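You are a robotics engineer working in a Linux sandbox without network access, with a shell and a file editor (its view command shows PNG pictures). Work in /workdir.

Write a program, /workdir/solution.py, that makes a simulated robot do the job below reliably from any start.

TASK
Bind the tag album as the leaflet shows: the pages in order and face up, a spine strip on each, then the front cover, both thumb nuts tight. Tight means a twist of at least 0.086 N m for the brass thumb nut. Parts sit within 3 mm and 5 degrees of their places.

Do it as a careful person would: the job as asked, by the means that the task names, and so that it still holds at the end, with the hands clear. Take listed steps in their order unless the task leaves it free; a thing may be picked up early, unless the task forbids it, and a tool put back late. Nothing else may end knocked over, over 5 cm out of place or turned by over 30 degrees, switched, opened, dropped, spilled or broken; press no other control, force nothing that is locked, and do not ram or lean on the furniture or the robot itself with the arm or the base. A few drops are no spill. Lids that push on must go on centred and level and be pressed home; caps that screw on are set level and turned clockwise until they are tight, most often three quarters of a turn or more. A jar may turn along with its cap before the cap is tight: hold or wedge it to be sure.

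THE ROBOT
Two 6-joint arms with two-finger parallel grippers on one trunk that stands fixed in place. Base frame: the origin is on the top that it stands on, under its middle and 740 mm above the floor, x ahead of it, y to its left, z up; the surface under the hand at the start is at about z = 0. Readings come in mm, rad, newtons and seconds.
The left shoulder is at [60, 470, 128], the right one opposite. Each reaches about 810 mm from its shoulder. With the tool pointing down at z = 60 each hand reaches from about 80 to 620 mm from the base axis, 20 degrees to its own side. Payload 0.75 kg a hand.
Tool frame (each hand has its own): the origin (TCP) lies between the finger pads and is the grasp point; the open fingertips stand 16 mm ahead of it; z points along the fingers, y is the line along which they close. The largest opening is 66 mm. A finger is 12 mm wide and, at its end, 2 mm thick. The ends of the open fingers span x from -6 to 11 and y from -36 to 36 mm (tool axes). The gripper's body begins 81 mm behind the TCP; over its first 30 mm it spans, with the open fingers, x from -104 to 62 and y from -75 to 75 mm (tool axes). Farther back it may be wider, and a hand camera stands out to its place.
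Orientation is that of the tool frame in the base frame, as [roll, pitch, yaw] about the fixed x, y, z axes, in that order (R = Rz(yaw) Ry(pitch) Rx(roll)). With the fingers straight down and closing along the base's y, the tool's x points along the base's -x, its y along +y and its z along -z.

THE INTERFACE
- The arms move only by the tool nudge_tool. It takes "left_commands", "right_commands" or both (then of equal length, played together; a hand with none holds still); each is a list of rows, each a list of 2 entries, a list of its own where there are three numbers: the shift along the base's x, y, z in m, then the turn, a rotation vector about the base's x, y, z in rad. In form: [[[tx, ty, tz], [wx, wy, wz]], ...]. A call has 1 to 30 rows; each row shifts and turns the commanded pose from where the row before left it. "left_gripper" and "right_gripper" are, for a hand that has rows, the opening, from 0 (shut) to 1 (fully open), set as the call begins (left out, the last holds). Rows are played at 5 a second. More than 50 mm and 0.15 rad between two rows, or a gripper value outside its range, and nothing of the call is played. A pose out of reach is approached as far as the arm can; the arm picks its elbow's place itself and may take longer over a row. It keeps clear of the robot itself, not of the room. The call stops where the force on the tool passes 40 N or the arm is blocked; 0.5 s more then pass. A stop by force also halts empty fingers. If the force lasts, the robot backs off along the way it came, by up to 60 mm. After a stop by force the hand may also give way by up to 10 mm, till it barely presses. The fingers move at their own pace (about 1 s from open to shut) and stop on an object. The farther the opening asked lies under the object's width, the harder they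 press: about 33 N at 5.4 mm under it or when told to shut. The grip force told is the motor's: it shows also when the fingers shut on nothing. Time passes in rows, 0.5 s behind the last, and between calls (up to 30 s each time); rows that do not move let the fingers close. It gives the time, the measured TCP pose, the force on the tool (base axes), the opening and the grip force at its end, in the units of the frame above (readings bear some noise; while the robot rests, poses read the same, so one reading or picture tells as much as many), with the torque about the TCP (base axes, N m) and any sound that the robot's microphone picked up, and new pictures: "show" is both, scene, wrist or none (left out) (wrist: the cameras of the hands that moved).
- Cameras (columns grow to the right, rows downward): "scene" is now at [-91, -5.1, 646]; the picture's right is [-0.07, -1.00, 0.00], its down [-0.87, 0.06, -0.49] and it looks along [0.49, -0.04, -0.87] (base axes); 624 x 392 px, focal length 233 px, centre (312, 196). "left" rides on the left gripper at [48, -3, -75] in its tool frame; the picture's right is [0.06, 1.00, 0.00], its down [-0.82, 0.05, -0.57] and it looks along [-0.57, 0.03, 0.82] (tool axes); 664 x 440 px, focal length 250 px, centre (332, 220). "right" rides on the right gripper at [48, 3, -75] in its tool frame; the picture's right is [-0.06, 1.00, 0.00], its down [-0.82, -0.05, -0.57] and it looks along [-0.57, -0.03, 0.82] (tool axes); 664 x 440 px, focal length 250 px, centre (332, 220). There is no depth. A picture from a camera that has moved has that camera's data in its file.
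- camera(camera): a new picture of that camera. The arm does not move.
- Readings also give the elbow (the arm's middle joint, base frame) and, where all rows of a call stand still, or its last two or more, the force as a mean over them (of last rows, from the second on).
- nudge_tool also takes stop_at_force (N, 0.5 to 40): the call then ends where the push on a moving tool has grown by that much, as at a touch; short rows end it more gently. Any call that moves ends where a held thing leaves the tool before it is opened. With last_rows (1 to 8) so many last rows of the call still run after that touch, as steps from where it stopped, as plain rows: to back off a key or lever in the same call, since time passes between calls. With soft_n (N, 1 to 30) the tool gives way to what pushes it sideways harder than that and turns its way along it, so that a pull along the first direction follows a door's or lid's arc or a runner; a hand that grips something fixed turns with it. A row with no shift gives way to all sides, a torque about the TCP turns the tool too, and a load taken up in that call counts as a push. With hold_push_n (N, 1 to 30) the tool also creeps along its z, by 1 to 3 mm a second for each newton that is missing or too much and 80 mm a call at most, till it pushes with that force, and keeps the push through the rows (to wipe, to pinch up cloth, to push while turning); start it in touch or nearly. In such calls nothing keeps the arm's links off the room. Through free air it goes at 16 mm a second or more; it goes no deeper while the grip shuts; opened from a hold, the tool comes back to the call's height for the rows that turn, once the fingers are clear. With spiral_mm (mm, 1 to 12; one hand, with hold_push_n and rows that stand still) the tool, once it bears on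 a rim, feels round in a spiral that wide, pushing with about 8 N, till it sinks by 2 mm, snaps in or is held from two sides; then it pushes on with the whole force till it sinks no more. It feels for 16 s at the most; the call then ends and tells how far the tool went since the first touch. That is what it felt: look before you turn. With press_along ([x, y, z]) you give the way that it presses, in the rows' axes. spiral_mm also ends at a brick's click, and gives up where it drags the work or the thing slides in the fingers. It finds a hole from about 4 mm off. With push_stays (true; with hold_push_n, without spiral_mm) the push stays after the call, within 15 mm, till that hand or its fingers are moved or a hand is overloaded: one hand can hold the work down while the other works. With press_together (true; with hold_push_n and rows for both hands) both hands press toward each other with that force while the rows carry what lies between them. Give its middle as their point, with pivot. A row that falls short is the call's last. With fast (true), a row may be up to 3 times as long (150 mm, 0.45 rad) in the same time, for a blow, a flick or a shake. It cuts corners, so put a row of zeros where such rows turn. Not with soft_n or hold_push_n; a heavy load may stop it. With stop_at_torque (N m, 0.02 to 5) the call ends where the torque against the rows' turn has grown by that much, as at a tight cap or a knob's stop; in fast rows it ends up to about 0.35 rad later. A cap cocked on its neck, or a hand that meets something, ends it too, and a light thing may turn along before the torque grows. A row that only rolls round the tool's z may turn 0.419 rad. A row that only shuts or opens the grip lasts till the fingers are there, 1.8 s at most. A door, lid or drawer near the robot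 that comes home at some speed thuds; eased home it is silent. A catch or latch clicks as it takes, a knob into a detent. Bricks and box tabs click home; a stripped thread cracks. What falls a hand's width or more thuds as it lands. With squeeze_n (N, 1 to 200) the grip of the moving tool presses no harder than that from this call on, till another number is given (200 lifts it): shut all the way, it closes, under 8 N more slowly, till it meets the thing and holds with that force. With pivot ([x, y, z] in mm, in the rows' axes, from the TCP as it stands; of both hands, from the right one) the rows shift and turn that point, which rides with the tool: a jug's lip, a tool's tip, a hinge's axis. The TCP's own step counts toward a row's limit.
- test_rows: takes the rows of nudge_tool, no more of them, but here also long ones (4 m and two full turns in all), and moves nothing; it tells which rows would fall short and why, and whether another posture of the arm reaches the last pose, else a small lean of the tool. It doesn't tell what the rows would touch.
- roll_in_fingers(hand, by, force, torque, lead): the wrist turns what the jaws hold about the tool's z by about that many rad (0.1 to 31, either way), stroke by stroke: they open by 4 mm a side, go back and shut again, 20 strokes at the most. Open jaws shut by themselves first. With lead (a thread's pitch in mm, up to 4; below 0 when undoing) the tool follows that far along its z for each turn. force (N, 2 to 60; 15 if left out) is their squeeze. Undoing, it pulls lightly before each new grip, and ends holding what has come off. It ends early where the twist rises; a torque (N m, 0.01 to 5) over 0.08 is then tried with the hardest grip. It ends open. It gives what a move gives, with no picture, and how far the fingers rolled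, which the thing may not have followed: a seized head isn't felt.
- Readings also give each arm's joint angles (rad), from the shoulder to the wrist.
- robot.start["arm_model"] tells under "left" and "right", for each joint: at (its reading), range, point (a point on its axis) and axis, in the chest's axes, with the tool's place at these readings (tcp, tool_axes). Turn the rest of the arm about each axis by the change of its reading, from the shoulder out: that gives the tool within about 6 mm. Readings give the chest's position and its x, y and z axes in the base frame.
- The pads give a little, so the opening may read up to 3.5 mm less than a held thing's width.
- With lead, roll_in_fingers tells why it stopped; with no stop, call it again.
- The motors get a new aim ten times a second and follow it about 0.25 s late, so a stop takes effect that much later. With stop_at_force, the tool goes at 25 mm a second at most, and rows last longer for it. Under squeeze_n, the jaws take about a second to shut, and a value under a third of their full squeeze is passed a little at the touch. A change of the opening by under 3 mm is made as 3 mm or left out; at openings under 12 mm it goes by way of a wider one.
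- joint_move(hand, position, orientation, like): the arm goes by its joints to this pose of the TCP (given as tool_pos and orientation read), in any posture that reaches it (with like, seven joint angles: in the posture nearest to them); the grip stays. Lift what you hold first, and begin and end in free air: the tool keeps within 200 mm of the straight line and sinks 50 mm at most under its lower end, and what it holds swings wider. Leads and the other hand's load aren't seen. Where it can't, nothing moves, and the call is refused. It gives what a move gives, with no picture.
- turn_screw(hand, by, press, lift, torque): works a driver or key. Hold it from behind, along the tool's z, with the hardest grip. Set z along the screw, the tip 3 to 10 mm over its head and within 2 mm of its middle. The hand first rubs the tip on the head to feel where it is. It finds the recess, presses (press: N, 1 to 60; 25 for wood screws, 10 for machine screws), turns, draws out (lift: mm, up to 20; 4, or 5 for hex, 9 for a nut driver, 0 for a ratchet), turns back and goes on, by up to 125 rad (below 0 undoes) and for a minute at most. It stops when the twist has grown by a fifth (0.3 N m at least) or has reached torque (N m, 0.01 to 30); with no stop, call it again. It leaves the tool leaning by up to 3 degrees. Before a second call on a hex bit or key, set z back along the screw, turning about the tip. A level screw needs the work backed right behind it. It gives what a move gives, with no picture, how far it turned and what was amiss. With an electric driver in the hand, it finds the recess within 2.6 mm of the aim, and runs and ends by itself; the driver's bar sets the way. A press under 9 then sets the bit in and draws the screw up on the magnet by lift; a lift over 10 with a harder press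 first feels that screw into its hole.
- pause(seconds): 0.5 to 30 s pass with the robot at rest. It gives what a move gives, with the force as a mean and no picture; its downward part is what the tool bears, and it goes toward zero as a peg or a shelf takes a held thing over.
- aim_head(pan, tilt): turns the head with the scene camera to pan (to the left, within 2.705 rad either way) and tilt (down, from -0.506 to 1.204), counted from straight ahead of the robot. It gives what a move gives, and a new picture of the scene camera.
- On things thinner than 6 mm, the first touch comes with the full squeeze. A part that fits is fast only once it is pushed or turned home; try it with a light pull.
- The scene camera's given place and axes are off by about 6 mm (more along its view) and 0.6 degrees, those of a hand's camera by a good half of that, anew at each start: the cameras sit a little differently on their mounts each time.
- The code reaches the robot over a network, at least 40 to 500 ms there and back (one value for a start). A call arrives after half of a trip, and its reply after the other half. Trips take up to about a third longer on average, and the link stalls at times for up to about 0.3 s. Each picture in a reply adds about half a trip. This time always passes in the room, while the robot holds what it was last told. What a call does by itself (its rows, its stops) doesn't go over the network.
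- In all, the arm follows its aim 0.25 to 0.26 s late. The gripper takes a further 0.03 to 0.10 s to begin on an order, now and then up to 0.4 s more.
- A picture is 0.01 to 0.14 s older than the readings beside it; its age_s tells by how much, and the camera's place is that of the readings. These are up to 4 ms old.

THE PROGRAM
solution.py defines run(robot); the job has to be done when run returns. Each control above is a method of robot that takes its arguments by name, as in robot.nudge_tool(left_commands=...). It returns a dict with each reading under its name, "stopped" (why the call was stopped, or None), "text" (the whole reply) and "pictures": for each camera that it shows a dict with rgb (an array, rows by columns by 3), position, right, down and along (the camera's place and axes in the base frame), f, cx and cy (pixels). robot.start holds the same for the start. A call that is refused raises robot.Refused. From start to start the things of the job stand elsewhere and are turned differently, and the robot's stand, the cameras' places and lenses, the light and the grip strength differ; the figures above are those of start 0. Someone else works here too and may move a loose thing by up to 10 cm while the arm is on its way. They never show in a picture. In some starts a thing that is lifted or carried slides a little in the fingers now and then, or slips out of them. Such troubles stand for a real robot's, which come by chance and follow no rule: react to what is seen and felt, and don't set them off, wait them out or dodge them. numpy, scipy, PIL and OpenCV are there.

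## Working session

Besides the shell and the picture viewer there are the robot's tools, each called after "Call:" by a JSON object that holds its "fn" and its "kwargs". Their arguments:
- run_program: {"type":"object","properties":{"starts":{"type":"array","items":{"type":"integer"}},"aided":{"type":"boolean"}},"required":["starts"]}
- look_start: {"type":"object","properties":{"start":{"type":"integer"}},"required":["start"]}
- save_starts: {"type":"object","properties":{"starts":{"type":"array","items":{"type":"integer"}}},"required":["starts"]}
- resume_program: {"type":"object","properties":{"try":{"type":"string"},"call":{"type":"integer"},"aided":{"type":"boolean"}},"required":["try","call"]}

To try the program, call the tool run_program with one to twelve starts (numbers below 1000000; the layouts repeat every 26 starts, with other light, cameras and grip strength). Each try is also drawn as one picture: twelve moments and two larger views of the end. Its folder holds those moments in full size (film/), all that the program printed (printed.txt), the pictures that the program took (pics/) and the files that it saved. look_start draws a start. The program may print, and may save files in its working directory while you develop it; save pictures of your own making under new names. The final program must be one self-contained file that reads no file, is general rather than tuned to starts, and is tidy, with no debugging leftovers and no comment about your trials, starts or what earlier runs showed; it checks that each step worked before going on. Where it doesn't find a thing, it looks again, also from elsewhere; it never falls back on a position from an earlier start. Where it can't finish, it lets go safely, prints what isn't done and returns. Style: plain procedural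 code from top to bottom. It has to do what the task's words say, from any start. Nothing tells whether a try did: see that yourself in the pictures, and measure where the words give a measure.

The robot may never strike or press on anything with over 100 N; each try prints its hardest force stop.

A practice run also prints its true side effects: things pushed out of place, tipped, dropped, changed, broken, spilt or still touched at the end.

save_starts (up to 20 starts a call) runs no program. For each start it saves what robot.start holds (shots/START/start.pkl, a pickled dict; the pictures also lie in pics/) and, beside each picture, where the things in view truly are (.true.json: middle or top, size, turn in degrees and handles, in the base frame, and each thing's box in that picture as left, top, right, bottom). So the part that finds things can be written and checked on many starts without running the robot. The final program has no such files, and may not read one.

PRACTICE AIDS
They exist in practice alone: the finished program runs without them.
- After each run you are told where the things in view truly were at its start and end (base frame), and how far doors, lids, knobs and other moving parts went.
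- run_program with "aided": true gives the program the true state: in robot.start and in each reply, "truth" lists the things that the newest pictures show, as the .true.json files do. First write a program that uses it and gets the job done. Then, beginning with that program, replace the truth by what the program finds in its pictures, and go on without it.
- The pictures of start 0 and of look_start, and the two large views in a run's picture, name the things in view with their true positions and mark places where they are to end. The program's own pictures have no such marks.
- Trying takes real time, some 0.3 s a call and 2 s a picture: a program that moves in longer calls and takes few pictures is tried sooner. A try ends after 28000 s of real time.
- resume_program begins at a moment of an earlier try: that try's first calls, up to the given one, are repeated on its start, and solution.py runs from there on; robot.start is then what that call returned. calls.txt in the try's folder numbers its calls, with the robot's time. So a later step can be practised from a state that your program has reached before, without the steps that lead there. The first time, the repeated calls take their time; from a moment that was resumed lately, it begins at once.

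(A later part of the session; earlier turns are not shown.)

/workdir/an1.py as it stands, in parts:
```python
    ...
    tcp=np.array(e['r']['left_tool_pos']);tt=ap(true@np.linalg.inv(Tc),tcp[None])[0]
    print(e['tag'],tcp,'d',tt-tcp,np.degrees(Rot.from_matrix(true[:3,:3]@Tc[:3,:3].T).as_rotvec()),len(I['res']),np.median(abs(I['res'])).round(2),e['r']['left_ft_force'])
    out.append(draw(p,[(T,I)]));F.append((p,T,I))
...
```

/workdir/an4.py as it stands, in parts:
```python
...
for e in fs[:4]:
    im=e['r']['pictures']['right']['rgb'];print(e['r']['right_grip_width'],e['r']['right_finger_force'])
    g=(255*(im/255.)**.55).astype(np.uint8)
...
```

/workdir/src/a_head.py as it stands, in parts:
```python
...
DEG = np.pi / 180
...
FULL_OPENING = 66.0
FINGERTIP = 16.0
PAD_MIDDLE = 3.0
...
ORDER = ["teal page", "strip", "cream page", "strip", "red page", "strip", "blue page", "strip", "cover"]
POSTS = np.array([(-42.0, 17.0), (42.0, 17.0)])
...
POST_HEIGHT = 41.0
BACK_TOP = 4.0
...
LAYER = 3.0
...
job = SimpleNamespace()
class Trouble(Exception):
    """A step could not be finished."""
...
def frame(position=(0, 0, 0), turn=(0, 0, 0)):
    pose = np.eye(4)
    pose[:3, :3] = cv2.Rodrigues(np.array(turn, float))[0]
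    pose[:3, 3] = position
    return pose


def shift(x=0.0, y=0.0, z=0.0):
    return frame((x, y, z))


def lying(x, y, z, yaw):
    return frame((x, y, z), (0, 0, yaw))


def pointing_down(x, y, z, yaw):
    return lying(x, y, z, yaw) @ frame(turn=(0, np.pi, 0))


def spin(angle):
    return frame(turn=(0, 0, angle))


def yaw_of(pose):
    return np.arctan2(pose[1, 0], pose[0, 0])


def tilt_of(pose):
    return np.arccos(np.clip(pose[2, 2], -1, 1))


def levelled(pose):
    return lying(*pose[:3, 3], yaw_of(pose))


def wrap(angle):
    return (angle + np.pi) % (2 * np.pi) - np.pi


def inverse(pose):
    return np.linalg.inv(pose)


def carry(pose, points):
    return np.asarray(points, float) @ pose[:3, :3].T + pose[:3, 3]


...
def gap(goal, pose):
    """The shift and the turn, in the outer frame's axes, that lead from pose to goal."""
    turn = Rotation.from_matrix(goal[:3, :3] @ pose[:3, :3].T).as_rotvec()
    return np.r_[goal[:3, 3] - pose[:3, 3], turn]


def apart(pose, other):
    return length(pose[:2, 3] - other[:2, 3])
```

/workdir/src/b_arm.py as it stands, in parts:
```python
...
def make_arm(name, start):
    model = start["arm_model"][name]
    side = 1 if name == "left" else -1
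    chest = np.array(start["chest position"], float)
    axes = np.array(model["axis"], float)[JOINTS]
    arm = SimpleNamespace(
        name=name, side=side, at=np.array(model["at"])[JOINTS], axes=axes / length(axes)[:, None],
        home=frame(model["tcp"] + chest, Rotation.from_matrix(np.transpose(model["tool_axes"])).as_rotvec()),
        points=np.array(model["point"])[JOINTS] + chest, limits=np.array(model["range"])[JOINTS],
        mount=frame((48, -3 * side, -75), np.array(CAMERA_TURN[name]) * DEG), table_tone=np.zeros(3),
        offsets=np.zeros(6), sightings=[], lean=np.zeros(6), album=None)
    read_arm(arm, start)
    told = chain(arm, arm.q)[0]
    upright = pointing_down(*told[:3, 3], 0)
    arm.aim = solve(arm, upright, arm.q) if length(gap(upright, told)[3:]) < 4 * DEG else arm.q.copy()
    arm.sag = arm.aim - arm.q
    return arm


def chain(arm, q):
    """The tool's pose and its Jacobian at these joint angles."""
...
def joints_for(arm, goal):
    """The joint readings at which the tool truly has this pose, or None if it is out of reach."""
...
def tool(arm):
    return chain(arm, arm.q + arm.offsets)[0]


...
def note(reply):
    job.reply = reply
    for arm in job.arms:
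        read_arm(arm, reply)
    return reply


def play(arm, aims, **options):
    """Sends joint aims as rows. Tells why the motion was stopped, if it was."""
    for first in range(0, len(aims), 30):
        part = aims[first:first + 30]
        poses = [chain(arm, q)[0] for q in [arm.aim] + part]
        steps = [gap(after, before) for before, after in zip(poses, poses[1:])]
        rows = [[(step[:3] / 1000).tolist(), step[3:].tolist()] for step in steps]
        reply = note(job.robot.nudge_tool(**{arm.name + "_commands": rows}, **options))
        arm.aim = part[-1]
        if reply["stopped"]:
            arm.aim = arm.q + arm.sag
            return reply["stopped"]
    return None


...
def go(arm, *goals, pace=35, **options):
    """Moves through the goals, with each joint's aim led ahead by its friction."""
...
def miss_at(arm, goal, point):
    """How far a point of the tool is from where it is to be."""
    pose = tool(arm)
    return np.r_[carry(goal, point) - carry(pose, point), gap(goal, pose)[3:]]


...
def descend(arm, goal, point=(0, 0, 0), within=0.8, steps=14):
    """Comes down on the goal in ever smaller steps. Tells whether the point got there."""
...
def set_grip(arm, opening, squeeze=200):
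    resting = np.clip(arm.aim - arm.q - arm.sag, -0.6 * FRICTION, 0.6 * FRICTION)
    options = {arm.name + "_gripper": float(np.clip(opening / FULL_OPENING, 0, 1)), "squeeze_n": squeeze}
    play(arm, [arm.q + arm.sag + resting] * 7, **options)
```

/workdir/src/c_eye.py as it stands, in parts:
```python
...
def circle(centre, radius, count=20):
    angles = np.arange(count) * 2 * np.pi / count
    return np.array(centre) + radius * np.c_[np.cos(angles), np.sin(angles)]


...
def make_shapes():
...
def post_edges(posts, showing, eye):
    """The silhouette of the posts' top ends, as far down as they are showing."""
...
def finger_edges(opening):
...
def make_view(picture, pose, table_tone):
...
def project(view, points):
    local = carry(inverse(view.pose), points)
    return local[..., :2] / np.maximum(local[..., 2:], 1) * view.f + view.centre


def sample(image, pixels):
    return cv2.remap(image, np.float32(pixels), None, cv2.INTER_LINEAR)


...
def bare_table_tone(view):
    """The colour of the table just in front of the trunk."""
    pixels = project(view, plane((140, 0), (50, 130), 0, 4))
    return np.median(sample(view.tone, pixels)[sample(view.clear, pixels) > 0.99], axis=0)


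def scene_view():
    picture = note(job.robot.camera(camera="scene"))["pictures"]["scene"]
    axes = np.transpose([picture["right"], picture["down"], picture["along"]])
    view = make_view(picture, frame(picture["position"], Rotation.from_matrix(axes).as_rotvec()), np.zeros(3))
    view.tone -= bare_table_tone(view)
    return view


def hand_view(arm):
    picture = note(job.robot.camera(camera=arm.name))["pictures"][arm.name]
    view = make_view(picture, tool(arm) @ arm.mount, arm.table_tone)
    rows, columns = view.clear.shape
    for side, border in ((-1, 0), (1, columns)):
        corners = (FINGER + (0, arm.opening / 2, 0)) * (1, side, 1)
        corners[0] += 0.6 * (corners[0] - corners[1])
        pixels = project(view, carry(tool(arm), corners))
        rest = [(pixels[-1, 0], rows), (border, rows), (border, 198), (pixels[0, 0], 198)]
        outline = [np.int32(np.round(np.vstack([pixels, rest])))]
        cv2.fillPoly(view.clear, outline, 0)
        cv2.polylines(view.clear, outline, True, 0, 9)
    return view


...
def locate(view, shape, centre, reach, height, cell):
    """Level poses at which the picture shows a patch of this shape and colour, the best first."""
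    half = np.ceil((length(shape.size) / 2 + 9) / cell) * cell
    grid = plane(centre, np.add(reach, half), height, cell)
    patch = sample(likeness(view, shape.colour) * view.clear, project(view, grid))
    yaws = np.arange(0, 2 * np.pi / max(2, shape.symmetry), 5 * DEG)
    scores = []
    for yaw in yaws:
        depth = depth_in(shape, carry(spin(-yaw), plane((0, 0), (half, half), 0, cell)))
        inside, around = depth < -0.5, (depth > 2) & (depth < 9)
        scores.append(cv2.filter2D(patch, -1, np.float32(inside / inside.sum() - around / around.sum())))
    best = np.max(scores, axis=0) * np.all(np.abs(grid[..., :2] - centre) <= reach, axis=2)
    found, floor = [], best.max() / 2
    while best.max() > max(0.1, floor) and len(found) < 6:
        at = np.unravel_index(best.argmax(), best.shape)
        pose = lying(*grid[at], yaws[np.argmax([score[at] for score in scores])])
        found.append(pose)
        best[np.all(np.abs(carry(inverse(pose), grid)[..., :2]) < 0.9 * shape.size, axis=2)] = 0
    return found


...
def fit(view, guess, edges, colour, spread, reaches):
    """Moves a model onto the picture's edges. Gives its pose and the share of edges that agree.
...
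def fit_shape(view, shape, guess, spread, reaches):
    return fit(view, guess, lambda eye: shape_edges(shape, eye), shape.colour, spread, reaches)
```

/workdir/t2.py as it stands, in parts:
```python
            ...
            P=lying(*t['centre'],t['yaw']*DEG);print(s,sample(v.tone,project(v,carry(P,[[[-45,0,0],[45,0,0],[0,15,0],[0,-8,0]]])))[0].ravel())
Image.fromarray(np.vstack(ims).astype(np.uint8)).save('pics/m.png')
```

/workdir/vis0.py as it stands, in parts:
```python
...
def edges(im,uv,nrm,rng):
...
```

```bash
cd /workdir && sed -i 's|found, floor = \[\], best.max() / 2|found, floor = [], best.max() / 3|' src/c_eye.py && cat > src/d_job.py <<'EOF'


# ---------------------------------------------------------------- finding things

def hide(view, shape, pose, height=0.0):
    """Takes the patch that a thing covers out of a picture."""
    corners = np.vstack([shape.points + (0, 0, height), shape.points - (0, 0, shape.thickness)])
    outline = cv2.convexHull(np.int32(np.round(project(view, carry(pose, corners)))))
    cv2.fillConvexPoly(view.clear, outline, 0)
    cv2.polylines(view.clear, [outline], True, 0, 3)


def fit_posts(view, guess, spread, reaches, showing=9, posts=POSTS):
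    return fit(view, guess, lambda eye: post_edges(posts, showing, eye), "brass", spread, reaches)


def measure(view, kind, rough, tilt=3):
    """The exact pose of a part that lies about here, and how well it fits the picture."""
    shape = job.shapes[kind]
    turns = np.arange(6) * 5 * DEG if kind == "nut" else [0] if kind == "strip" else [0, np.pi]
    reaches = (5, 3, 2, 2) if kind == "nut" else (14, 9, 6, 4, 3, 2, 2)
    fits = [fit_shape(view, shape, rough @ spin(turn), (8, 8, 10, tilt, tilt, 8), reaches) for turn in turns]
    if kind == "back":
        fits = [(pose, min(share, fit_posts(view, pose, (1, 1, 2, 1, 1, 1), (4, 2, 2))[1] + 0.15))
                for pose, share in fits]
    return max(fits, key=lambda found: found[1])


def recognise(view, kind, near, reach, tilt=3):
    """The pose of a part of this kind within reach of a place, or None."""
    shape = job.shapes[kind]
    for rough in locate(view, shape, near[:2, 3], (reach, reach), near[2, 3], 1 if kind == "nut" else 2):
        pose, share = measure(view, kind, rough, tilt)
        if share > 0.55:
            return pose
    return None


def grasp(arm, kind):
    """The tool's pose on a part, in the part's frame, with the camera towards the arm's shoulder."""
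    tips = {"back": -BACK_TOP, "nut": -11.0}.get(kind, -LAYER - 2.5)
    pads = 0 if kind == "nut" else PAD_MIDDLE
    return pointing_down(0, 0, tips + FINGERTIP, 0 if arm.side > 0 else np.pi) @ shift(x=-pads)


def handy(arm, kind, pose):
    """Of the poses that are alike for a part's outline, the one that turns the wrist least."""
    count = job.shapes[kind].symmetry
    poses = [pose @ spin(2 * np.pi * k / count) for k in range(count)]
    if kind == "back":
        return max(poses, key=lambda each: (each @ grasp(arm, kind))[:2, 0] @ (1, 0.45 * arm.side))
    return min(poses, key=lambda each: abs(wrap(yaw_of(each) + np.pi / 2)))


def travel(arm, goal, **options):
    """Goes to a pose by way of a height that clears the posts."""
    here = tool(arm)
    stops = []
    if apart(goal, here) > 35:
        stops += [shift(z=82 - here[2, 3]) @ here] if here[2, 3] < 72 else []
        stops += [shift(z=82 - goal[2, 3]) @ goal] if goal[2, 3] < 72 else []
    go(arm, *stops, goal, **options)


def park(arm):
    travel(arm, pointing_down(290, 470 * arm.side, 170, -arm.side * np.pi / 2))


def viewpoint(arm, kind, pose):
    above = max(55, 88 - pose[2, 3] - grasp(arm, kind)[2, 3]) if kind != "nut" else 50
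    return levelled(pose) @ grasp(arm, kind) @ shift(job.shapes[kind].size[0] / 6.5, 0, -above)


def look_from(arm, pose):
    travel(arm, pose, **{arm.name + "_gripper": 1.0})
    if arm.opening < FULL_OPENING - 1:
        set_grip(arm, FULL_OPENING)
    return hand_view(arm)


def survey(kind):
    """Places where the head's camera sees something like this part."""
    for arm in job.arms:
        if abs(tool(arm)[1, 3]) < 440:
            park(arm)
    view = scene_view()
    if job.album is not None:
        hide(view, job.shapes["back"], job.album, 30)
    shape = job.shapes[kind]
    return locate(view, shape, (270, 0), (190, 560), shape.top, 3)


def arm_for(place):
    return job.arms[0 if place[1, 3] > 0 else 1]


def inspect(arm, kind, place):
    """Looks for a part round a place, and once more from straight above it if it lies elsewhere."""
    for _ in range(3):
        view = look_from(arm, viewpoint(arm, kind, handy(arm, kind, place)))
        if job.album is not None:
            hide(view, job.shapes["back"], job.album, 30)
        pose = recognise(view, kind, place, 130)
        if pose is None:
            return None
        pose = handy(arm, kind, pose)
        turned = abs(wrap(yaw_of(pose) - yaw_of(handy(arm, kind, place))))
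        if apart(pose, place) < 16 and (turned < 15 * DEG or kind == "nut"):
            break
        place = pose
    return pose


def find(kind):
    """A loose part of this kind and the arm to take it with."""
    known = [job.places[kind]] if kind in job.places else []
    for places in (lambda: known, lambda: survey(kind)):
        for place in places():
            if job.shapes[kind].symmetry == 1 and kind not in job.places:
                place = place @ spin(np.pi * (np.sin(yaw_of(place)) > 0))
            arm = arm_for(place)
            for other in job.arms:
                if other is not arm and abs(tool(other)[1, 3]) < 440:
                    park(other)
            pose = inspect(arm, kind, place)
            if pose is not None:
                job.places[kind] = pose
                return arm, pose
    raise Trouble(f"the {kind} is not to be seen")


# ---------------------------------------------------------------- calibration

def check_camera(arm):
    """Over the bare table: learns its colour, and from the fingers where the camera truly sits."""
    view = look_from(arm, pointing_down(170, 70 * arm.side, 140, -arm.side * np.pi / 2))
    arm.table_tone = bare_table_tone(view)
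    view.tone -= arm.table_tone
    view.rgb = np.minimum(view.rgb, 110)
    view.clear[3:-3, 3:-3] = 1
    pose, share = fit(view, tool(arm), lambda eye: finger_edges(arm.opening), "black", (3, 3, 3, 0.15, 0.15, 0.15),
                      (20, 14, 10, 7, 5, 3, 2, 2))
    if share > 0.5:
        arm.mount = inverse(pose) @ view.pose


def fit_offsets():
    """Finds the joints' offsets that make all sightings of the back agree and show it flat on the table."""
    def errors(offsets):
        result = [offsets / (4 * DEG)]
        for group in job.sightings:
            poses = [chain(arm, q + offsets.reshape(2, 6)[job.arms.index(arm)])[0] @ seen for arm, q, seen in group]
            flat = np.array([(*pose[:2, 3] / 0.4, yaw_of(inverse(poses[0]) @ pose) / (0.25 * DEG)) for pose in poses])
            result += [(flat - flat.mean(axis=0)).ravel()]
            result += [(*pose[2, :2] / (0.4 * DEG), (pose[2, 3] - BACK_TOP) / 0.6) for pose in poses]
            result += [(pose - chain(arm, q)[0] @ seen)[:2, 3] / 40 for pose, (arm, q, seen) in zip(poses, group)]
        return np.concatenate(result)

    start = np.concatenate([arm.offsets for arm in job.arms])
    offsets = least_squares(errors, start, loss="soft_l1", x_scale=0.01).x
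    for arm, part in zip(job.arms, offsets.reshape(2, 6)):
        arm.offsets = part


def calibrate(arm, place, group):
    """Looks at the back from several sides. Gives its pose, or None if it isn't there."""
    looks = 0
    for x, y, z in ((15, 0, 60), (0, 45, 30), (0, -45, 30), (25, 0, 110), (0, 0, 0)):
        above = viewpoint(arm, "back", handy(arm, "back", place)) @ shift(x, y, -z)
        if joints_for(arm, above) is None:
            continue
        pose = recognise(look_from(arm, above), "back", place, 130 if looks == 0 else 25, tilt=6)
        if pose is None:
            if looks == 0:
                return None
            continue
        seen = inverse(tool(arm)) @ pose
        if not group:
            job.sightings.append(group)
        group.append((arm, arm.q, seen))
        fit_offsets()
        place, looks = levelled(tool(arm) @ seen), looks + 1
    return place if looks > 2 else None


# ---------------------------------------------------------------- taking and placing

def pick(arm, kind, pose):
    """Takes a part and lifts it. Gives its pose in the tool's frame."""
    shape = job.shapes[kind]
    pose = levelled(pose) if tilt_of(pose) < 3 * DEG else pose
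    goal = pose @ grasp(arm, kind)
    opening = min(FULL_OPENING, shape.size[1] + 15)
    go(arm, shift(z=24) @ goal, pace=15, **{arm.name + "_gripper": opening / FULL_OPENING})
    descend(arm, goal, within=0.5 if kind == "nut" else 1.2, steps=9)
    set_grip(arm, 0, squeeze=18)
    held = inverse(tool(arm)) @ pose
    held = gripped(held)
    go(arm, shift(z=82 - goal[2, 3]) @ goal, pace=15)
    return look_in_hand(arm, kind, held)[0]


def gripped(held):
    """A part's pose in the tool's frame once the jaws have centred it and turned it along them."""
    turn = yaw_of(held)
    return shift(y=-held[1, 3]) @ spin(np.round(turn / np.pi) * np.pi - turn) @ held


def look_in_hand(arm, kind, held):
    """Measures how a part sits in the fingers. Gives that and the picture, with the part hidden."""
    shape = job.shapes[kind]
    if arm.opening < shape.size[1] - 5:
        raise Trouble(f"the {kind} is not in the hand")
    view = hand_view(arm)
    reaches = (5, 3, 2, 2) if kind == "nut" else (12, 8, 5, 3, 2, 2)
    pose, share = fit_shape(view, shape, tool(arm) @ held, (4, 1, 3, 3, 5, 2), reaches)
    if share < 0.4:
        raise Trouble(f"the {kind} is not seen in the hand")
    hide(view, shape, pose)
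    return inverse(tool(arm)) @ pose, view


def release(arm, kind):
    set_grip(arm, min(FULL_OPENING, job.shapes[kind].size[1] + 9))
    go(arm, shift(z=max(20, 82 - tool(arm)[2, 3])) @ tool(arm), pace=12)


def bring_back():
    """Calibrates both arms and sets the album's back down where both of them reach it."""
    spot = lying(155, 0, BACK_TOP, -np.pi / 2)
    for place in survey("back"):
        arm = arm_for(place)
        pose = calibrate(arm, place, [])
        if pose is not None:
            break
    else:
        raise Trouble("the album's back is not to be seen")
    facing = handy(arm, "back", pose)
    held = pick(arm, "back", facing) @ inverse(facing) @ pose
    goal = spot @ inverse(held)
    halfway = lying(210, 0, 0, 0) @ shift(*-goal[:2, 3]) @ shift(z=82 - goal[2, 3]) @ goal
    go(arm, halfway, shift(z=25) @ goal)
    descend(arm, goal, within=3)
    release(arm, "back")
    group = []
    for each in (arm, job.arms[1 - job.arms.index(arm)]):
        spot = calibrate(each, spot, group)
        if spot is None:
            raise Trouble("the album's back is not to be seen")
        park(each)
    job.album = spot


def seat(kind, level):
    """Where a plate lies when it is bound, in the album's frame."""
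    return shift(0, 17 if kind == "strip" else 0, LAYER * (level + 1))


def thread(arm, kind, held, level):
    """Brings a plate's holes down over the posts and lets it go just above the stack."""
    def over(bottom, aside=0.0):
        place = seat(kind, level)
        return job.album @ shift(0, place[1, 3] - aside, bottom + LAYER) @ inverse(held)

    aside = 14 if kind == "strip" else 20
    travel(arm, over(POST_HEIGHT + 22, aside))
    for _ in range(4):
        descend(arm, over(POST_HEIGHT + 8, aside), within=1.2, steps=6)
        held, view = look_in_hand(arm, kind, held)
        album, share = fit_posts(view, job.album, (2, 2, 1, 0.3, 0.3, 1), (6, 4, 3, 2, 2), showing=8)
        if share < 0.4:
            raise Trouble("the posts are not where they were")
        job.album = album
        middle = carry(held, (0, 17 - seat(kind, level)[1, 3], -LAYER))
        go(arm, over(POST_HEIGHT + 10), pace=8)
        descend(arm, over(POST_HEIGHT + 2), middle, within=0.3)
        descend(arm, over(POST_HEIGHT - 6), middle, within=3, steps=3)
        held, view = look_in_hand(arm, kind, held)
        holes = carry(inverse(job.album) @ tool(arm) @ held @ inverse(seat(kind, level)),
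                      np.c_[POSTS, [LAYER * level] * 2])
        if holes[:, 2].max() < POST_HEIGHT - 2:
            break
        go(arm, shift(z=20) @ tool(arm), over(POST_HEIGHT + 20, aside), pace=8)
    else:
        raise Trouble(f"the {kind} does not go onto the posts")
    tips = (inverse(held) @ shift(z=FINGERTIP))[2, 3] + LAYER
    descend(arm, over(LAYER * level - tips + (4.5 if kind == "strip" else 1.5)), middle, within=3, steps=7)
    release(arm, kind)


def check_seated(arm, kind, level):
    view = look_from(arm, viewpoint(arm, "cover", job.album @ shift(0, 8, 20)))
    album, share = fit_posts(view, job.album, (3, 3, 1, 0.3, 0.3, 2), (9, 6, 4, 3, 2, 2))
    if share < 0.4:
        raise Trouble("the posts are not where they were")
    job.album = levelled(album)
    job.album[2, 3] = BACK_TOP
    pose, share = fit_shape(view, job.shapes[kind], album @ seat(kind, level), (1, 1, 4, 4, 2, 1), (8, 5, 3, 2, 2))
    off = gap(inverse(album @ seat(kind, level)) @ pose, np.eye(4))
    print(f"{kind}: off by {off[:3].round(1)} mm, {(off[3:] / DEG).round(1)} degrees, fit {share:.2f}")


def bind(kind, level):
    arm, pose = find(kind)
    thread(arm, kind, pick(arm, kind, pose), level)
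    check_seated(arm, kind, level)


def setup(robot):
    job.robot, job.shapes, job.places, job.sightings, job.album = robot, make_shapes(), {}, [], None
    job.arms = [make_arm(name, robot.start) for name in ("left", "right")]


def run(robot):
    setup(robot)
    note(robot.aim_head(pan=0, tilt=1.0))
    for arm in job.arms:
        park(arm)
    for arm in job.arms:
        check_camera(arm)
        park(arm)
    bring_back()
    for level, kind in enumerate(ORDER):
        bind(kind, level)
    for arm in job.arms:
        park(arm)
EOF
sed -i 's/offsets=np.zeros(6), sightings=\[\], lean=np.zeros(6), album=None)/offsets=np.zeros(6), lean=np.zeros(6))/' src/b_arm.py
sed -i 's/job.arms.index(arm)/(arm.side < 0) * 1/g' src/d_job.py
cat > src/z_dev.py <<'EOF'


# ================================================================ development only
import pickle as _pk, traceback as _tb, sys as _sys
np.set_printoptions(precision=2, suppress=True, linewidth=200)
_D = SimpleNamespace(n=0, views=[], states={}, log=open('dev.txt', 'w'))
def _say(*a):
    print('[%d]' % _D.n, *a, file=_D.log, flush=True)
def _pz(p):
    return None if p is None else '(%.1f %.1f %.1f | %.2f %.2f %.2f)' % (*p[:3, 3], *Rotation.from_matrix(p[:3, :3]).as_euler('xyz', degrees=True))
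def _fmt(v):
    if isinstance(v, np.ndarray) and v.shape == (4, 4): return _pz(v)
    if isinstance(v, SimpleNamespace): return getattr(v, 'name', 'obj')
    if isinstance(v, (tuple, list)): return '[' + ' '.join(map(_fmt, v[:6])) + ']'
    if isinstance(v, float): return '%.2f' % v
    return 'fn' if callable(v) else str(v)
def _state():
    return _pk.dumps(dict(job={k: v for k, v in vars(job).items() if k not in ('robot', 'shapes', 'reply')}))
class _Robot:
    def __init__(s, r): s._r = r; s.start = r.start; s.Refused = r.Refused
    def __getattr__(s, k):
        f = getattr(s._r, k)
        def g(*a, **o):
            _D.n += 1
            r = f(*a, **o)
            if k not in ('nudge_tool', 'camera') or r.get('stopped'): _say(k, {x: y for x, y in o.items() if 'commands' not in x}, r.get('stopped'), r['text'].split('time_s')[0][:400])
            for l in r['text'].split('\n'):
                if 'sound' in l or 'heard' in l: _say('SOUND', l)
            return r
        return g
def _wrap(name, show=None):
    f = globals().get(name)
    if f is None: return
    def g(*a, **o):
        if name in ('bind', 'fit_nut', 'bring_back'): _D.states[_D.n] = _state(); _say('==', name, _fmt(a))
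        try: r = f(*a, **o)
        except Trouble as e:
            _say(name, 'TROUBLE', e); raise
        if show: show(r, *a, **o)
        return r
    globals()[name] = g
def _show_view(v, arm=None):
    v.n = _D.n; v.fits = []
    _D.views.append(dict(n=_D.n, name=arm.name if arm else 'scene', pose=v.pose, f=v.f, centre=v.centre, fits=v.fits, tone=arm and arm.table_tone, opening=arm and arm.opening, tool=arm and tool(arm), q=arm and arm.q))
def _show_fit(r, view, guess, edges, colour, spread, reaches):
    pts = edges(carry(inverse(r[0]), view.pose[:3, 3]))[0]
    px = project(view, carry(r[0], pts))
    view.fits.append(dict(pose=r[0], share=r[1], guess=guess, colour=colour, px=px, shown=sample(view.clear, px[None])[0] > .99))
    d = gap(inverse(guess) @ r[0], np.eye(4))
    if _sys._getframe(3).f_code.co_name not in ('measure', '<listcomp>'): _say('  fit', colour, '%.2f' % r[1], d[:3], d[3:] / DEG)
_wrap('hand_view', _show_view); _wrap('scene_view', _show_view); _wrap('fit', _show_fit)
_wrap('measure', lambda r, v, k, *a, **o: _say('  measure', k, _fmt(r)))
_wrap('fit_offsets', lambda r: _say('  offsets', np.concatenate([a.offsets for a in job.arms]) / DEG))
_wrap('check_camera', lambda r, a: _say('mount', a.name, _pz(a.mount), a.table_tone))
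_wrap('look_in_hand', lambda r, a, k, h: _say('  held', k, _pz(r[0]), 'opening', a.opening, 'grip', job.reply[a.name + '_finger_force']))
_wrap('descend', lambda r, a, g, point=(0, 0, 0), **o: _say('  descend', r, 'z %.1f' % g[2, 3], miss_at(a, g, point)[:3], miss_at(a, g, point)[3:] / DEG, 'F', job.reply[a.name + '_ft_force']))
_wrap('survey', lambda r, k: _say('survey', k, [tuple(int(x) for x in p[:2, 3]) for p in r]))
for _n in ('bind', 'fit_nut', 'bring_back', 'thread', 'pick', 'find'): _wrap(_n)
_run = run
def _restore(robot, blob):
    setup(robot); vars(job).update(_pk.loads(blob)['job']); note(robot.start)
def run(robot):
    try: (globals().get('_experiment') or _run)(_Robot(robot))
    except Exception:
        _say(_tb.format_exc()); print(_tb.format_exc()[-500:])
    finally:
        _D.states[_D.n] = _state()
        _pk.dump(dict(views=_D.views, states=_D.states), open('dev.pkl', 'wb'))
EOF
cat > mk.sh <<'EOF'
#!/bin/bash
# mk.sh [extra]: development build; mk.sh final: the clean file
cd /workdir
if [ "$1" = final ]; then cat src/a_head.py src/b_arm.py src/c_eye.py src/d_job.py > solution.py
else cat src/a_head.py src/b_arm.py src/c_eye.py src/d_job.py src/z_dev.py $1 > solution.py; fi
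python3 -c "import ast;ast.parse(open('/workdir/solution.py').read())"
EOF
chmod +x mk.sh; ./mk.sh
cat > sh.py <<'EOF'
import sys,pickle,glob,cv2,numpy as np
# sh.py RUN n,n,n [scale] [cols] [crop]: pictures with the fitted models drawn in
d=sorted(glob.glob(f'runs/*{sys.argv[1]}*'))[-1];D=pickle.load(open(d+'/dev.pkl','rb'))
ns=[int(x) for x in sys.argv[2].split(',')];s=float(sys.argv[3]) if len(sys.argv)>3 else 1;cols=int(sys.argv[4]) if len(sys.argv)>4 else 2
crop=[int(x) for x in sys.argv[5].split(',')] if len(sys.argv)>5 else [0,0,664,440]
ims=[]
for v in D['views']:
    if v['n'] not in ns: continue
    im=cv2.imread(f"{d}/pics/{v['n']:03d}_{v['name']}.png");im=cv2.copyMakeBorder(im,0,440-im.shape[0],0,664-im.shape[1],0)
    im=cv2.resize(im[crop[1]:crop[3],crop[0]:crop[2]],None,fx=s,fy=s,interpolation=cv2.INTER_CUBIC)
    best={}
    for f in v['fits']:
        if f['share']>=best.get(f['colour'],dict(share=-1))['share']: best[f['colour']]=f
    for f in best.values():
        for p,o in zip(f['px'],f['shown']):
            if o: cv2.circle(im,tuple(np.round(((p-crop[:2]+.5)*s-.5)*8).astype(int).tolist()),5,(255,0,255) if f['colour']=='brass' else (0,255,0),-1,cv2.LINE_AA,3)
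    cv2.putText(im,str(v['n'])+' '+' '.join('%s %.2f'%(c,f['share']) for c,f in best.items()),(3,12),0,.45,(255,255,0));ims.append(im)
while len(ims)%cols: ims.append(ims[0]*0)
cv2.imwrite('pics/m.png',np.vstack([np.hstack(ims[i:i+cols]) for i in range(0,len(ims),cols)]))
EOF
```

```text
(no output)
```

Call:
{"fn": "run_program", "kwargs": {"starts": [3]}}

```text
start 3: the program ran to its end; ended at 27 s after 7 calls; force stops 0; side effects: none; picture: runs/011_start3/film.png
truly, at the start (base frame, mm): album back with two posts middle [347.0, -69.0, 23.0], turned 34.0 degrees; black spine strip middle [281.0, -448.0, 16.0], turned -90.0 degrees; teal tag page middle [388.0, 90.0, 17.0], turned -90.0 degrees; black spine strip middle [323.0, -448.0, 16.0], turned -90.0 degrees; cream tag page middle [302.0, 250.0, 17.0], turned -90.0 degrees; black spine strip middle [365.0, -448.0, 16.0], turned -90.0 degrees; red tag page middle [388.0, 250.0, 17.0], turned -90.0 degrees; black spine strip middle [407.0, -448.0, 16.0], turned -90.0 degrees; blue tag page middle [302.0, 90.0, 17.0], turned -90.0 degrees; album front cover middle [386.0, -288.0, 16.0], turned -90.0 degrees; brass thumb nut middle [295.0, -256.0, 13.0], turned -90.0 degrees; brass thumb nut middle [296.0, -320.0, 13.0], turned -90.0 degrees; tag page board middle [345.0, 170.0, 7.0], turned -90.0 degrees; tag album leaflet middle [602.0, -108.0, 133.0], turned -99.0 degrees; album parts board middle [344.0, -368.0, 7.0], turned -90.0 degrees
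truly, at the end (base frame, mm): album back with two posts middle [347.0, -69.0, 23.0], turned 34.0 degrees; black spine strip middle [281.0, -448.0, 16.0], turned -90.0 degrees; teal tag page middle [388.0, 90.0, 17.0], turned -90.0 degrees; black spine strip middle [323.0, -448.0, 16.0], turned -90.0 degrees; cream tag page middle [302.0, 250.0, 17.0], turned -90.0 degrees; black spine strip middle [365.0, -448.0, 16.0], turned -90.0 degrees; red tag page middle [388.0, 250.0, 17.0], turned -90.0 degrees; black spine strip middle [407.0, -448.0, 16.0], turned -90.0 degrees; blue tag page middle [302.0, 90.0, 17.0], turned -90.0 degrees; album front cover middle [386.0, -288.0, 16.0], turned -90.0 degrees; brass thumb nut middle [295.0, -256.0, 13.0], turned -90.0 degrees; brass thumb nut middle [296.0, -320.0, 13.0], turned -90.0 degrees; album parts board middle [344.0, -368.0, 7.0], turned -90.0 degrees; tag page board middle [345.0, 170.0, 7.0], turned -90.0 degrees; napkin middle [300.0, -653.0, 20.0], its own corners [[291.0, -565.0, 1.0], [278.0, -635.0, 6.0], [290.0, -757.0, 1.0], [381.0, -593.0, 1.0]], 24% lying open; red ribbon reel middle [625.0, -550.0, 12.0], turned -90.0 degrees
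n.py", line 886, in g
    try: r = f(*a, **o)
             ~^^^^^^^^^
  File "solution.py", line 428, in hand_view
    picture = note(job.robot.camera(camera=arm.name))["pictures"][arm.name]
              ~~~~^^^^^^^^^^^^^^^^^^^^^^^^^^^^^^^^^^^
  File "solution.py", line 186, in note
    read_arm(arm, reply)
    ~~~~~~~~^^^^^^^^^^^^
  File "solution.py", line 177, in read_arm
    told = frame(reply[arm.name + "_tool_pos"],
                 ~~~~~^^^^^^^^^^^^^^^^^^^^^^^^
KeyError: 'left_tool_pos'
```

```bash
cd /workdir && python3 - <<'EOF'
s=open('src/c_eye.py').read()
s=s.replace('''    picture = note(job.robot.camera(camera=arm.name))["pictures"][arm.name]
    view = make_view(picture, tool(arm) @ arm.mount, arm.table_tone)''','''    play(arm, [arm.aim], show="wrist")
    view = make_view(job.reply["pictures"][arm.name], tool(arm) @ arm.mount, arm.table_tone)''')
s=s.replace('''note(job.robot.camera(camera="scene"))["pictures"]''','''job.robot.camera(camera="scene")["pictures"]''')
open('src/c_eye.py','w').write(s)
EOF
./mk.sh
```

```text
(no output)
```

Call:
{"fn": "run_program", "kwargs": {"starts": [3]}}

```text
start 3: the program ran to its end; ended at 318 s after 184 calls; force stops 0; side effects: cream tag page is still touched; picture: runs/012_start3/film.png
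truly, at the start (base frame, mm): album back with two posts middle [347.0, -69.0, 23.0], turned 34.0 degrees; black spine strip middle [281.0, -448.0, 16.0], turned -90.0 degrees; teal tag page middle [388.0, 90.0, 17.0], turned -90.0 degrees; black spine strip middle [323.0, -448.0, 16.0], turned -90.0 degrees; cream tag page middle [302.0, 250.0, 17.0], turned -90.0 degrees; black spine strip middle [365.0, -448.0, 16.0], turned -90.0 degrees; red tag page middle [388.0, 250.0, 17.0], turned -90.0 degrees; black spine strip middle [407.0, -448.0, 16.0], turned -90.0 degrees; blue tag page middle [302.0, 90.0, 17.0], turned -90.0 degrees; album front cover middle [386.0, -288.0, 16.0], turned -90.0 degrees; brass thumb nut middle [295.0, -256.0, 13.0], turned -90.0 degrees; brass thumb nut middle [296.0, -320.0, 13.0], turned -90.0 degrees; tag page board middle [345.0, 170.0, 7.0], turned -90.0 degrees; tag album leaflet middle [602.0, -108.0, 133.0], turned -99.0 degrees; album parts board middle [344.0, -368.0, 7.0], turned -90.0 degrees
truly, at the end (base frame, mm): album back with two posts middle [146.0, -7.0, 23.0], turned -90.0 degrees; black spine strip middle [163.0, -6.0, 14.0], turned -89.0 degrees; teal tag page middle [145.0, -7.0, 12.0], turned -90.0 degrees; black spine strip middle [323.0, -448.0, 16.0], turned -90.0 degrees; cream tag page middle [125.0, -9.0, 62.0], turned -90.0 degrees; black spine strip middle [365.0, -448.0, 16.0], turned -90.0 degrees; red tag page middle [388.0, 250.0, 17.0], turned -90.0 degrees; black spine strip middle [407.0, -448.0, 16.0], turned -90.0 degrees; blue tag page middle [302.0, 90.0, 17.0], turned -90.0 degrees; album front cover middle [386.0, -288.0, 16.0], turned -90.0 degrees; brass thumb nut middle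 [295.0, -256.0, 13.0], turned -90.0 degrees; brass thumb nut middle [296.0, -320.0, 13.0], turned -90.0 degrees; album parts board middle [344.0, -368.0, 7.0], turned -90.0 degrees; napkin middle [300.0, -653.0, 20.0], its own corners [[291.0, -565.0, 1.0], [278.0, -635.0, 6.0], [290.0, -757.0, 1.0], [381.0, -593.0, 1.0]], 24% lying open; tag page board middle [345.0, 170.0, 7.0], turned -90.0 degrees; red ribbon reel middle [625.0, -550.0, 12.0], turned -90.0 degrees
teal page: off by [ 0.7 -0.2  2.7] mm, [ 0.5 -0.5 -0.1] degrees, fit 0.94
strip: off by [-1.4  0.4  2.4] mm, [-0.7  1.2  0.3] degrees, fit 0.82
kind, level)
    ~~~~^^^^^^^^^^^^^
  File "solution.py", line 886, in g
    try: r = f(*a, **o)
             ~^^^^^^^^^
  File "solution.py", line 829, in bind
    thread(arm, kind, pick(arm, kind, pose), level)
    ~~~~~~^^^^^^^^^^^^^^^^^^^^^^^^^^^^^^^^^^^^^^^^^
  File "solution.py", line 886, in g
    try: r = f(*a, **o)
             ~^^^^^^^^^
  File "solution.py", line 796, in thread
    raise Trouble("the posts are not where they were")
<run_path>.Trouble: the posts are not where they were
```

```bash
cd /workdir && cut -c1-170 $(ls -d runs/* | tail -1)/dev.txt | head -120
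```

```text
[1] aim_head {'pan': 0, 'tilt': 1.0} None 
[7]   fit black 0.99 [0.   0.62 4.03] [0.02 0.02 0.05]
[7] mount left (48.0 -3.7 -79.0 | -35.12 0.01 86.47) [ 0.08 -0.13  5.13]
[10]   fit black 1.00 [ 2.37  3.18 -0.14] [-0.15 -0.02  0.04]
[10] mount right (45.6 -0.0 -74.9 | -35.10 -0.19 93.35) [ 0.06 -0.11  5.28]
[11] == bring_back []
[12] survey back [(335, -71), (380, -290)]
[15]   measure back [(351.0 -77.7 7.3 | -0.62 2.02 32.99) 0.97]
[15]   offsets [ 0.    0.    0.    0.    0.    0.    0.04  0.43 -0.29 -0.15 -2.23  0.02]
[17]   measure back [(360.0 -67.8 5.0 | -0.71 -1.97 33.02) 0.48]
[19]   measure back [(358.2 -66.8 6.3 | -1.37 -1.81 33.19) 0.73]
[19]   offsets [ 0.    0.    0.    0.    0.    0.   -0.42  1.44 -1.87  1.28 -1.05 -2.39]
[21]   measure back [(356.6 -66.1 0.8 | -0.02 2.15 34.88) 0.99]
[21]   offsets [ 0.    0.    0.    0.    0.    0.   -0.47  0.75 -0.84  1.28 -1.68 -2.22]
[23]   measure back [(356.3 -65.8 4.2 | -1.04 0.53 34.90) 0.96]
[23]   offsets [ 0.    0.    0.    0.    0.    0.   -0.58  1.03 -1.33  1.42 -1.75 -1.82]
[28]   descend True z 16.1 [-0.43 -0.65 -0.39] [-0.32  0.01  0.27] F [-0.4, -2.2, 1.2]
[31]   fit brown 0.96 [-1.86 -0.11  1.06] [ 0.18 -1.13  0.15]
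[31]   held back (0.3 0.1 11.2 | 179.92 0.94 -0.16) opening 53.4 grip 16.4
[47]   descend False z 15.2 [ 1.   -1.54 -1.04] [-0.37  0.34  0.05] F [-2.2, -2.9, 10.6]
[51]   measure back [(156.4 0.4 8.3 | -0.60 0.28 -89.56) 0.92]
[51]   offsets [ 0.    0.    0.    0.    0.    0.   -0.61  0.85 -0.96  1.29 -1.69 -1.89]
[53]   measure back [(155.7 -1.8 7.3 | 0.43 -0.42 -89.50) 0.88]
[53]   offsets [ 0.    0.    0.    0.    0.    0.   -0.83  0.72 -0.64  1.6  -1.67 -2.05]
[55]   measure back [(157.0 -3.5 6.5 | -1.27 -1.12 -89.39) 0.61]
[55]   offsets [ 0.    0.    0.    0.    0.    0.   -0.73  0.62 -0.38  1.33 -1.99 -2.22]
[57]   measure back [(157.6 -3.7 7.5 | -0.23 0.02 -89.38) 0.98]
[57]   offsets [ 0.    0.    0.    0.    0.    0.   -0.81  0.3   0.27  1.38 -2.15 -2.45]
[59]   measure back [(156.6 -6.9 5.0 | -0.36 -0.11 -89.17) 0.53]
[64]   measure back [(152.7 -6.0 7.1 | 1.78 -0.11 -86.16) 0.98]
[64]   offsets [-0.99  0.37  0.08  1.69  0.02 -3.27  0.1   0.29  0.3   1.38 -2.16 -2.48]
[66]   measure back [(149.7 -6.3 4.1 | -0.52 0.45 -88.34) 0.94]
[66]   offsets [-1.38  0.33  0.15  1.4  -0.31 -4.19 -0.49  0.33  0.22  1.38 -2.14 -2.43]
[68]   measure back [(153.1 -6.0 4.1 | 0.58 0.27 -88.83) 0.82]
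[68]   offsets [-1.53 -0.15  0.93  1.65 -0.67 -4.38 -0.31  0.56 -0.18  1.37 -2.04 -2.28]
[70]   measure back [(153.0 -5.3 5.3 | -0.17 0.42 -88.80) 1.00]
[70]   offsets [-1.44 -0.02  0.72  1.53 -0.44 -4.24 -0.29  0.56 -0.17  1.37 -2.04 -2.29]
[72]   measure back [(153.3 -3.1 3.5 | -0.04 -0.08 -88.71) 0.86]
[72]   offsets [-1.38  0.12  0.47  1.47 -0.25 -4.18 -0.3   0.53 -0.13  1.37 -2.05 -2.3 ]
[74] == bind [teal page 0]
[75] survey teal page [(374, 85)]
[77]   measure teal page [(392.8 94.8 12.9 | 0.44 0.11 -89.12) 0.96]
[79]   measure teal page [(392.9 95.0 13.3 | 0.31 -0.14 -89.11) 0.97]
[84]   descend True z 23.8 [ 0.62  0.24 -0.32] [0.02 0.11 0.17] F [0.8, 0.2, 2.5]
[87]   fit teal 0.92 [-0.62  0.01  0.09] [ 0.41 -0.14  0.17]
[87]   held teal page (2.3 0.0 9.7 | -179.79 0.41 179.83) opening 53.1 grip 15.5
[91]   descend True z 65.3 [-0.85 -0.32 -0.45] [-0.12  0.04 -0.34] F [0.0, 2.1, 0.6]
[92]   fit teal 0.88 [ 0.02 -0.03 -0.03] [ 0.   -0.04  0.02]
[92]   held teal page (2.3 -0.0 9.8 | -179.79 0.45 179.81) opening 53.1 grip 16.5
[92]   fit brass 0.46 [-0.1  -1.81 -0.51] [ 0.02 -0.04  0.6 ]
[107]   descend False z 58.9 [-0.1  -0.25  1.49] [ 0.05 -0.08 -0.02] F [-1.0, -0.3, 0.1]
[110]   descend False z 50.9 [-1.23 -0.73  1.21] [-0.48  0.11  0.09] F [-0.9, 6.0, 0.3]
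[111]   fit teal 0.97 [-0.06  0.03  0.04] [-0.15 -0.08 -0.03]
[111]   held teal page (2.3 0.0 9.7 | -179.94 0.53 179.84) opening 53.1 grip 16.0
[118]   descend False z 20.6 [ 0.31 -0.29  0.62] [-0.08 -0.37  0.  ] F [-0.9, 6.1, -0.6]
[122]   fit brass 0.79 [-0.24 -0.26 -2.2 ] [-0.06  0.23 -0.06]
[122]   fit teal 0.94 [ 0.73 -0.21  2.69] [ 0.53 -0.48 -0.11]
[122] == bind [strip 1]
[125] survey strip [(311, -440), (269, -440), (353, -440), (392, -437), (113, -392), (143, -452)]
[127]   measure strip [(288.4 -448.9 14.5 | 0.24 1.30 91.18) 0.77]
[129]   measure strip [(288.1 -448.6 13.6 | 0.34 0.82 91.13) 0.91]
[134]   descend True z 24.1 [ 0.34 -0.07 -0.32] [-0.28 -0.06  0.49] F [1.1, 0.4, 1.7]
[137]   fit black 0.88 [-0.65 -0.02 -0.23] [-0.69  0.15 -0.5 ]
[137]   held strip (2.4 0.0 10.8 | 179.60 0.08 0.50) opening 15.0 grip 15.3
[141]   descend True z 66.8 [-0.31 -1.01 -0.64] [ 0.05 -0.35  0.19] F [1.1, 7.3, -0.8]
[142]   fit black 0.83 [ 0.28 -0.01  0.66] [-0.68 -0.46  0.01]
[142]   held strip (2.7 0.0 10.1 | 178.92 0.54 0.48) opening 15.0 grip 16.1
[142]   fit brass 0.88 [ 1.3  -0.87  0.19] [ 0.01  0.   -0.26]
[149]   descend True z 60.4 [-0.03  0.09  0.53] [ 0.29  0.21 -0.08] F [-0.5, -4.3, -0.8]
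[152]   descend False z 52.4 [-0.46 -0.35 -0.91] [-0.11  0.16  0.07] F [-0.3, -1.2, 1.6]
[153]   fit black 0.88 [-0.03 -0.02 -0.11] [-0.08  0.02  0.05]
[153]   held strip (2.7 0.1 10.3 | 178.84 0.51 0.43) opening 15.0 grip 15.5
[160]   descend False z 27.7 [-0.88  1.09  2.98] [ 0.39  0.12 -0.13] F [0.9, 3.8, -1.0]
[164]   fit brass 0.81 [ 3.01  0.74 -2.79] [-0.1  -0.24 -0.71]
[164]   fit black 0.82 [-1.36  0.41  2.42] [-0.67  1.16  0.35]
[164] == bind [cream page 2]
[167] survey cream page [(290, 241), (164, 511), (218, -11)]
[169]   measure cream page [(303.8 253.8 14.2 | 0.68 0.02 -89.06) 0.95]
[171]   measure cream page [(303.5 253.6 14.5 | 0.43 -0.12 -89.07) 0.94]
[176]   descend True z 25.0 [ 0.33 -0.38  0.2 ] [-0.29  0.21  0.04] F [0.6, -1.4, 0.9]
[179]   fit cream 0.83 [-1.55 -0.04  0.3 ] [ 0.73 -0.44 -0.03]
[179]   held cream page (3.7 -0.1 9.9 | -179.48 0.79 -179.97) opening 53.1 grip 16.0
[183]   descend True z 65.9 [ 0.19  0.22 -0.43] [-0.09 -0.09  0.15] F [0.5, -1.9, 1.9]
[184]   fit cream 0.90 [ 0.18  0.08 -0.02] [-0.38  0.15  0.  ]
[184]   held cream page (3.5 0.0 9.9 | -179.86 0.64 -179.97) opening 53.1 grip 15.7
[184]   fit brass 0.25 [-0.3  -0.35 -0.62] [-0.    0.01  1.22]
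[184] thread TROUBLE the posts are not where they were
[184] bind TROUBLE the posts are not where they were
[184] Traceback (most recent call last):
  File "solution.py", line 913, in run
    try: (globals().get('_experiment') or _run)(_Robot(robot))
         ~~~~~~~~~~~~~~~~~~~~~~~~~~~~~~~~~~~~~~^^^^^^^^^^^^^^^
  File "solution.py", line 848, in run
    bind(kind, level)
    ~~~~^^^^^^^^^^^^^
  File "solution.py", line 886, in g
    try: r = f(*a, **o)
             ~^^^^^^^^^
  File "solution.py", line 829, in bind
    thread(arm, kind, pick(arm, kind, pose), level)
    ~~~~~~^^^^^^^^^^^^^^^^^^^^^^^^^^^^^^^^^^^^^^^^^
  File "solution.py", line 886, in g
    try: r = f(*a, **o)
             ~^^^^^^^^^
  File "solution.py", line 796, in thread
    raise Trouble("the posts are not where they were")
<run_path>.Trouble: the posts are not where they were
```

```bash
cd /workdir && python3 sh.py 012_ 23,59,92,111,122,142,164,184 1.3 2 80,0,580,260
```

```text
[ WARN:0@0.012] global loadsave.cpp:275 findDecoder imread_('runs/012_start3/pics/023_right.png'): can't open/read file: check file path/integrity
Traceback (most recent call last):
  File "/workdir/sh.py", line 9, in <module>
    im=cv2.imread(f"{d}/pics/{v['n']:03d}_{v['name']}.png");im=cv2.copyMakeBorder(im,0,440-im.shape[0],0,664-im.shape[1],0)
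                                                                                           ^^^^^^^^
AttributeError: 'NoneType' object has no attribute 'shape'
```

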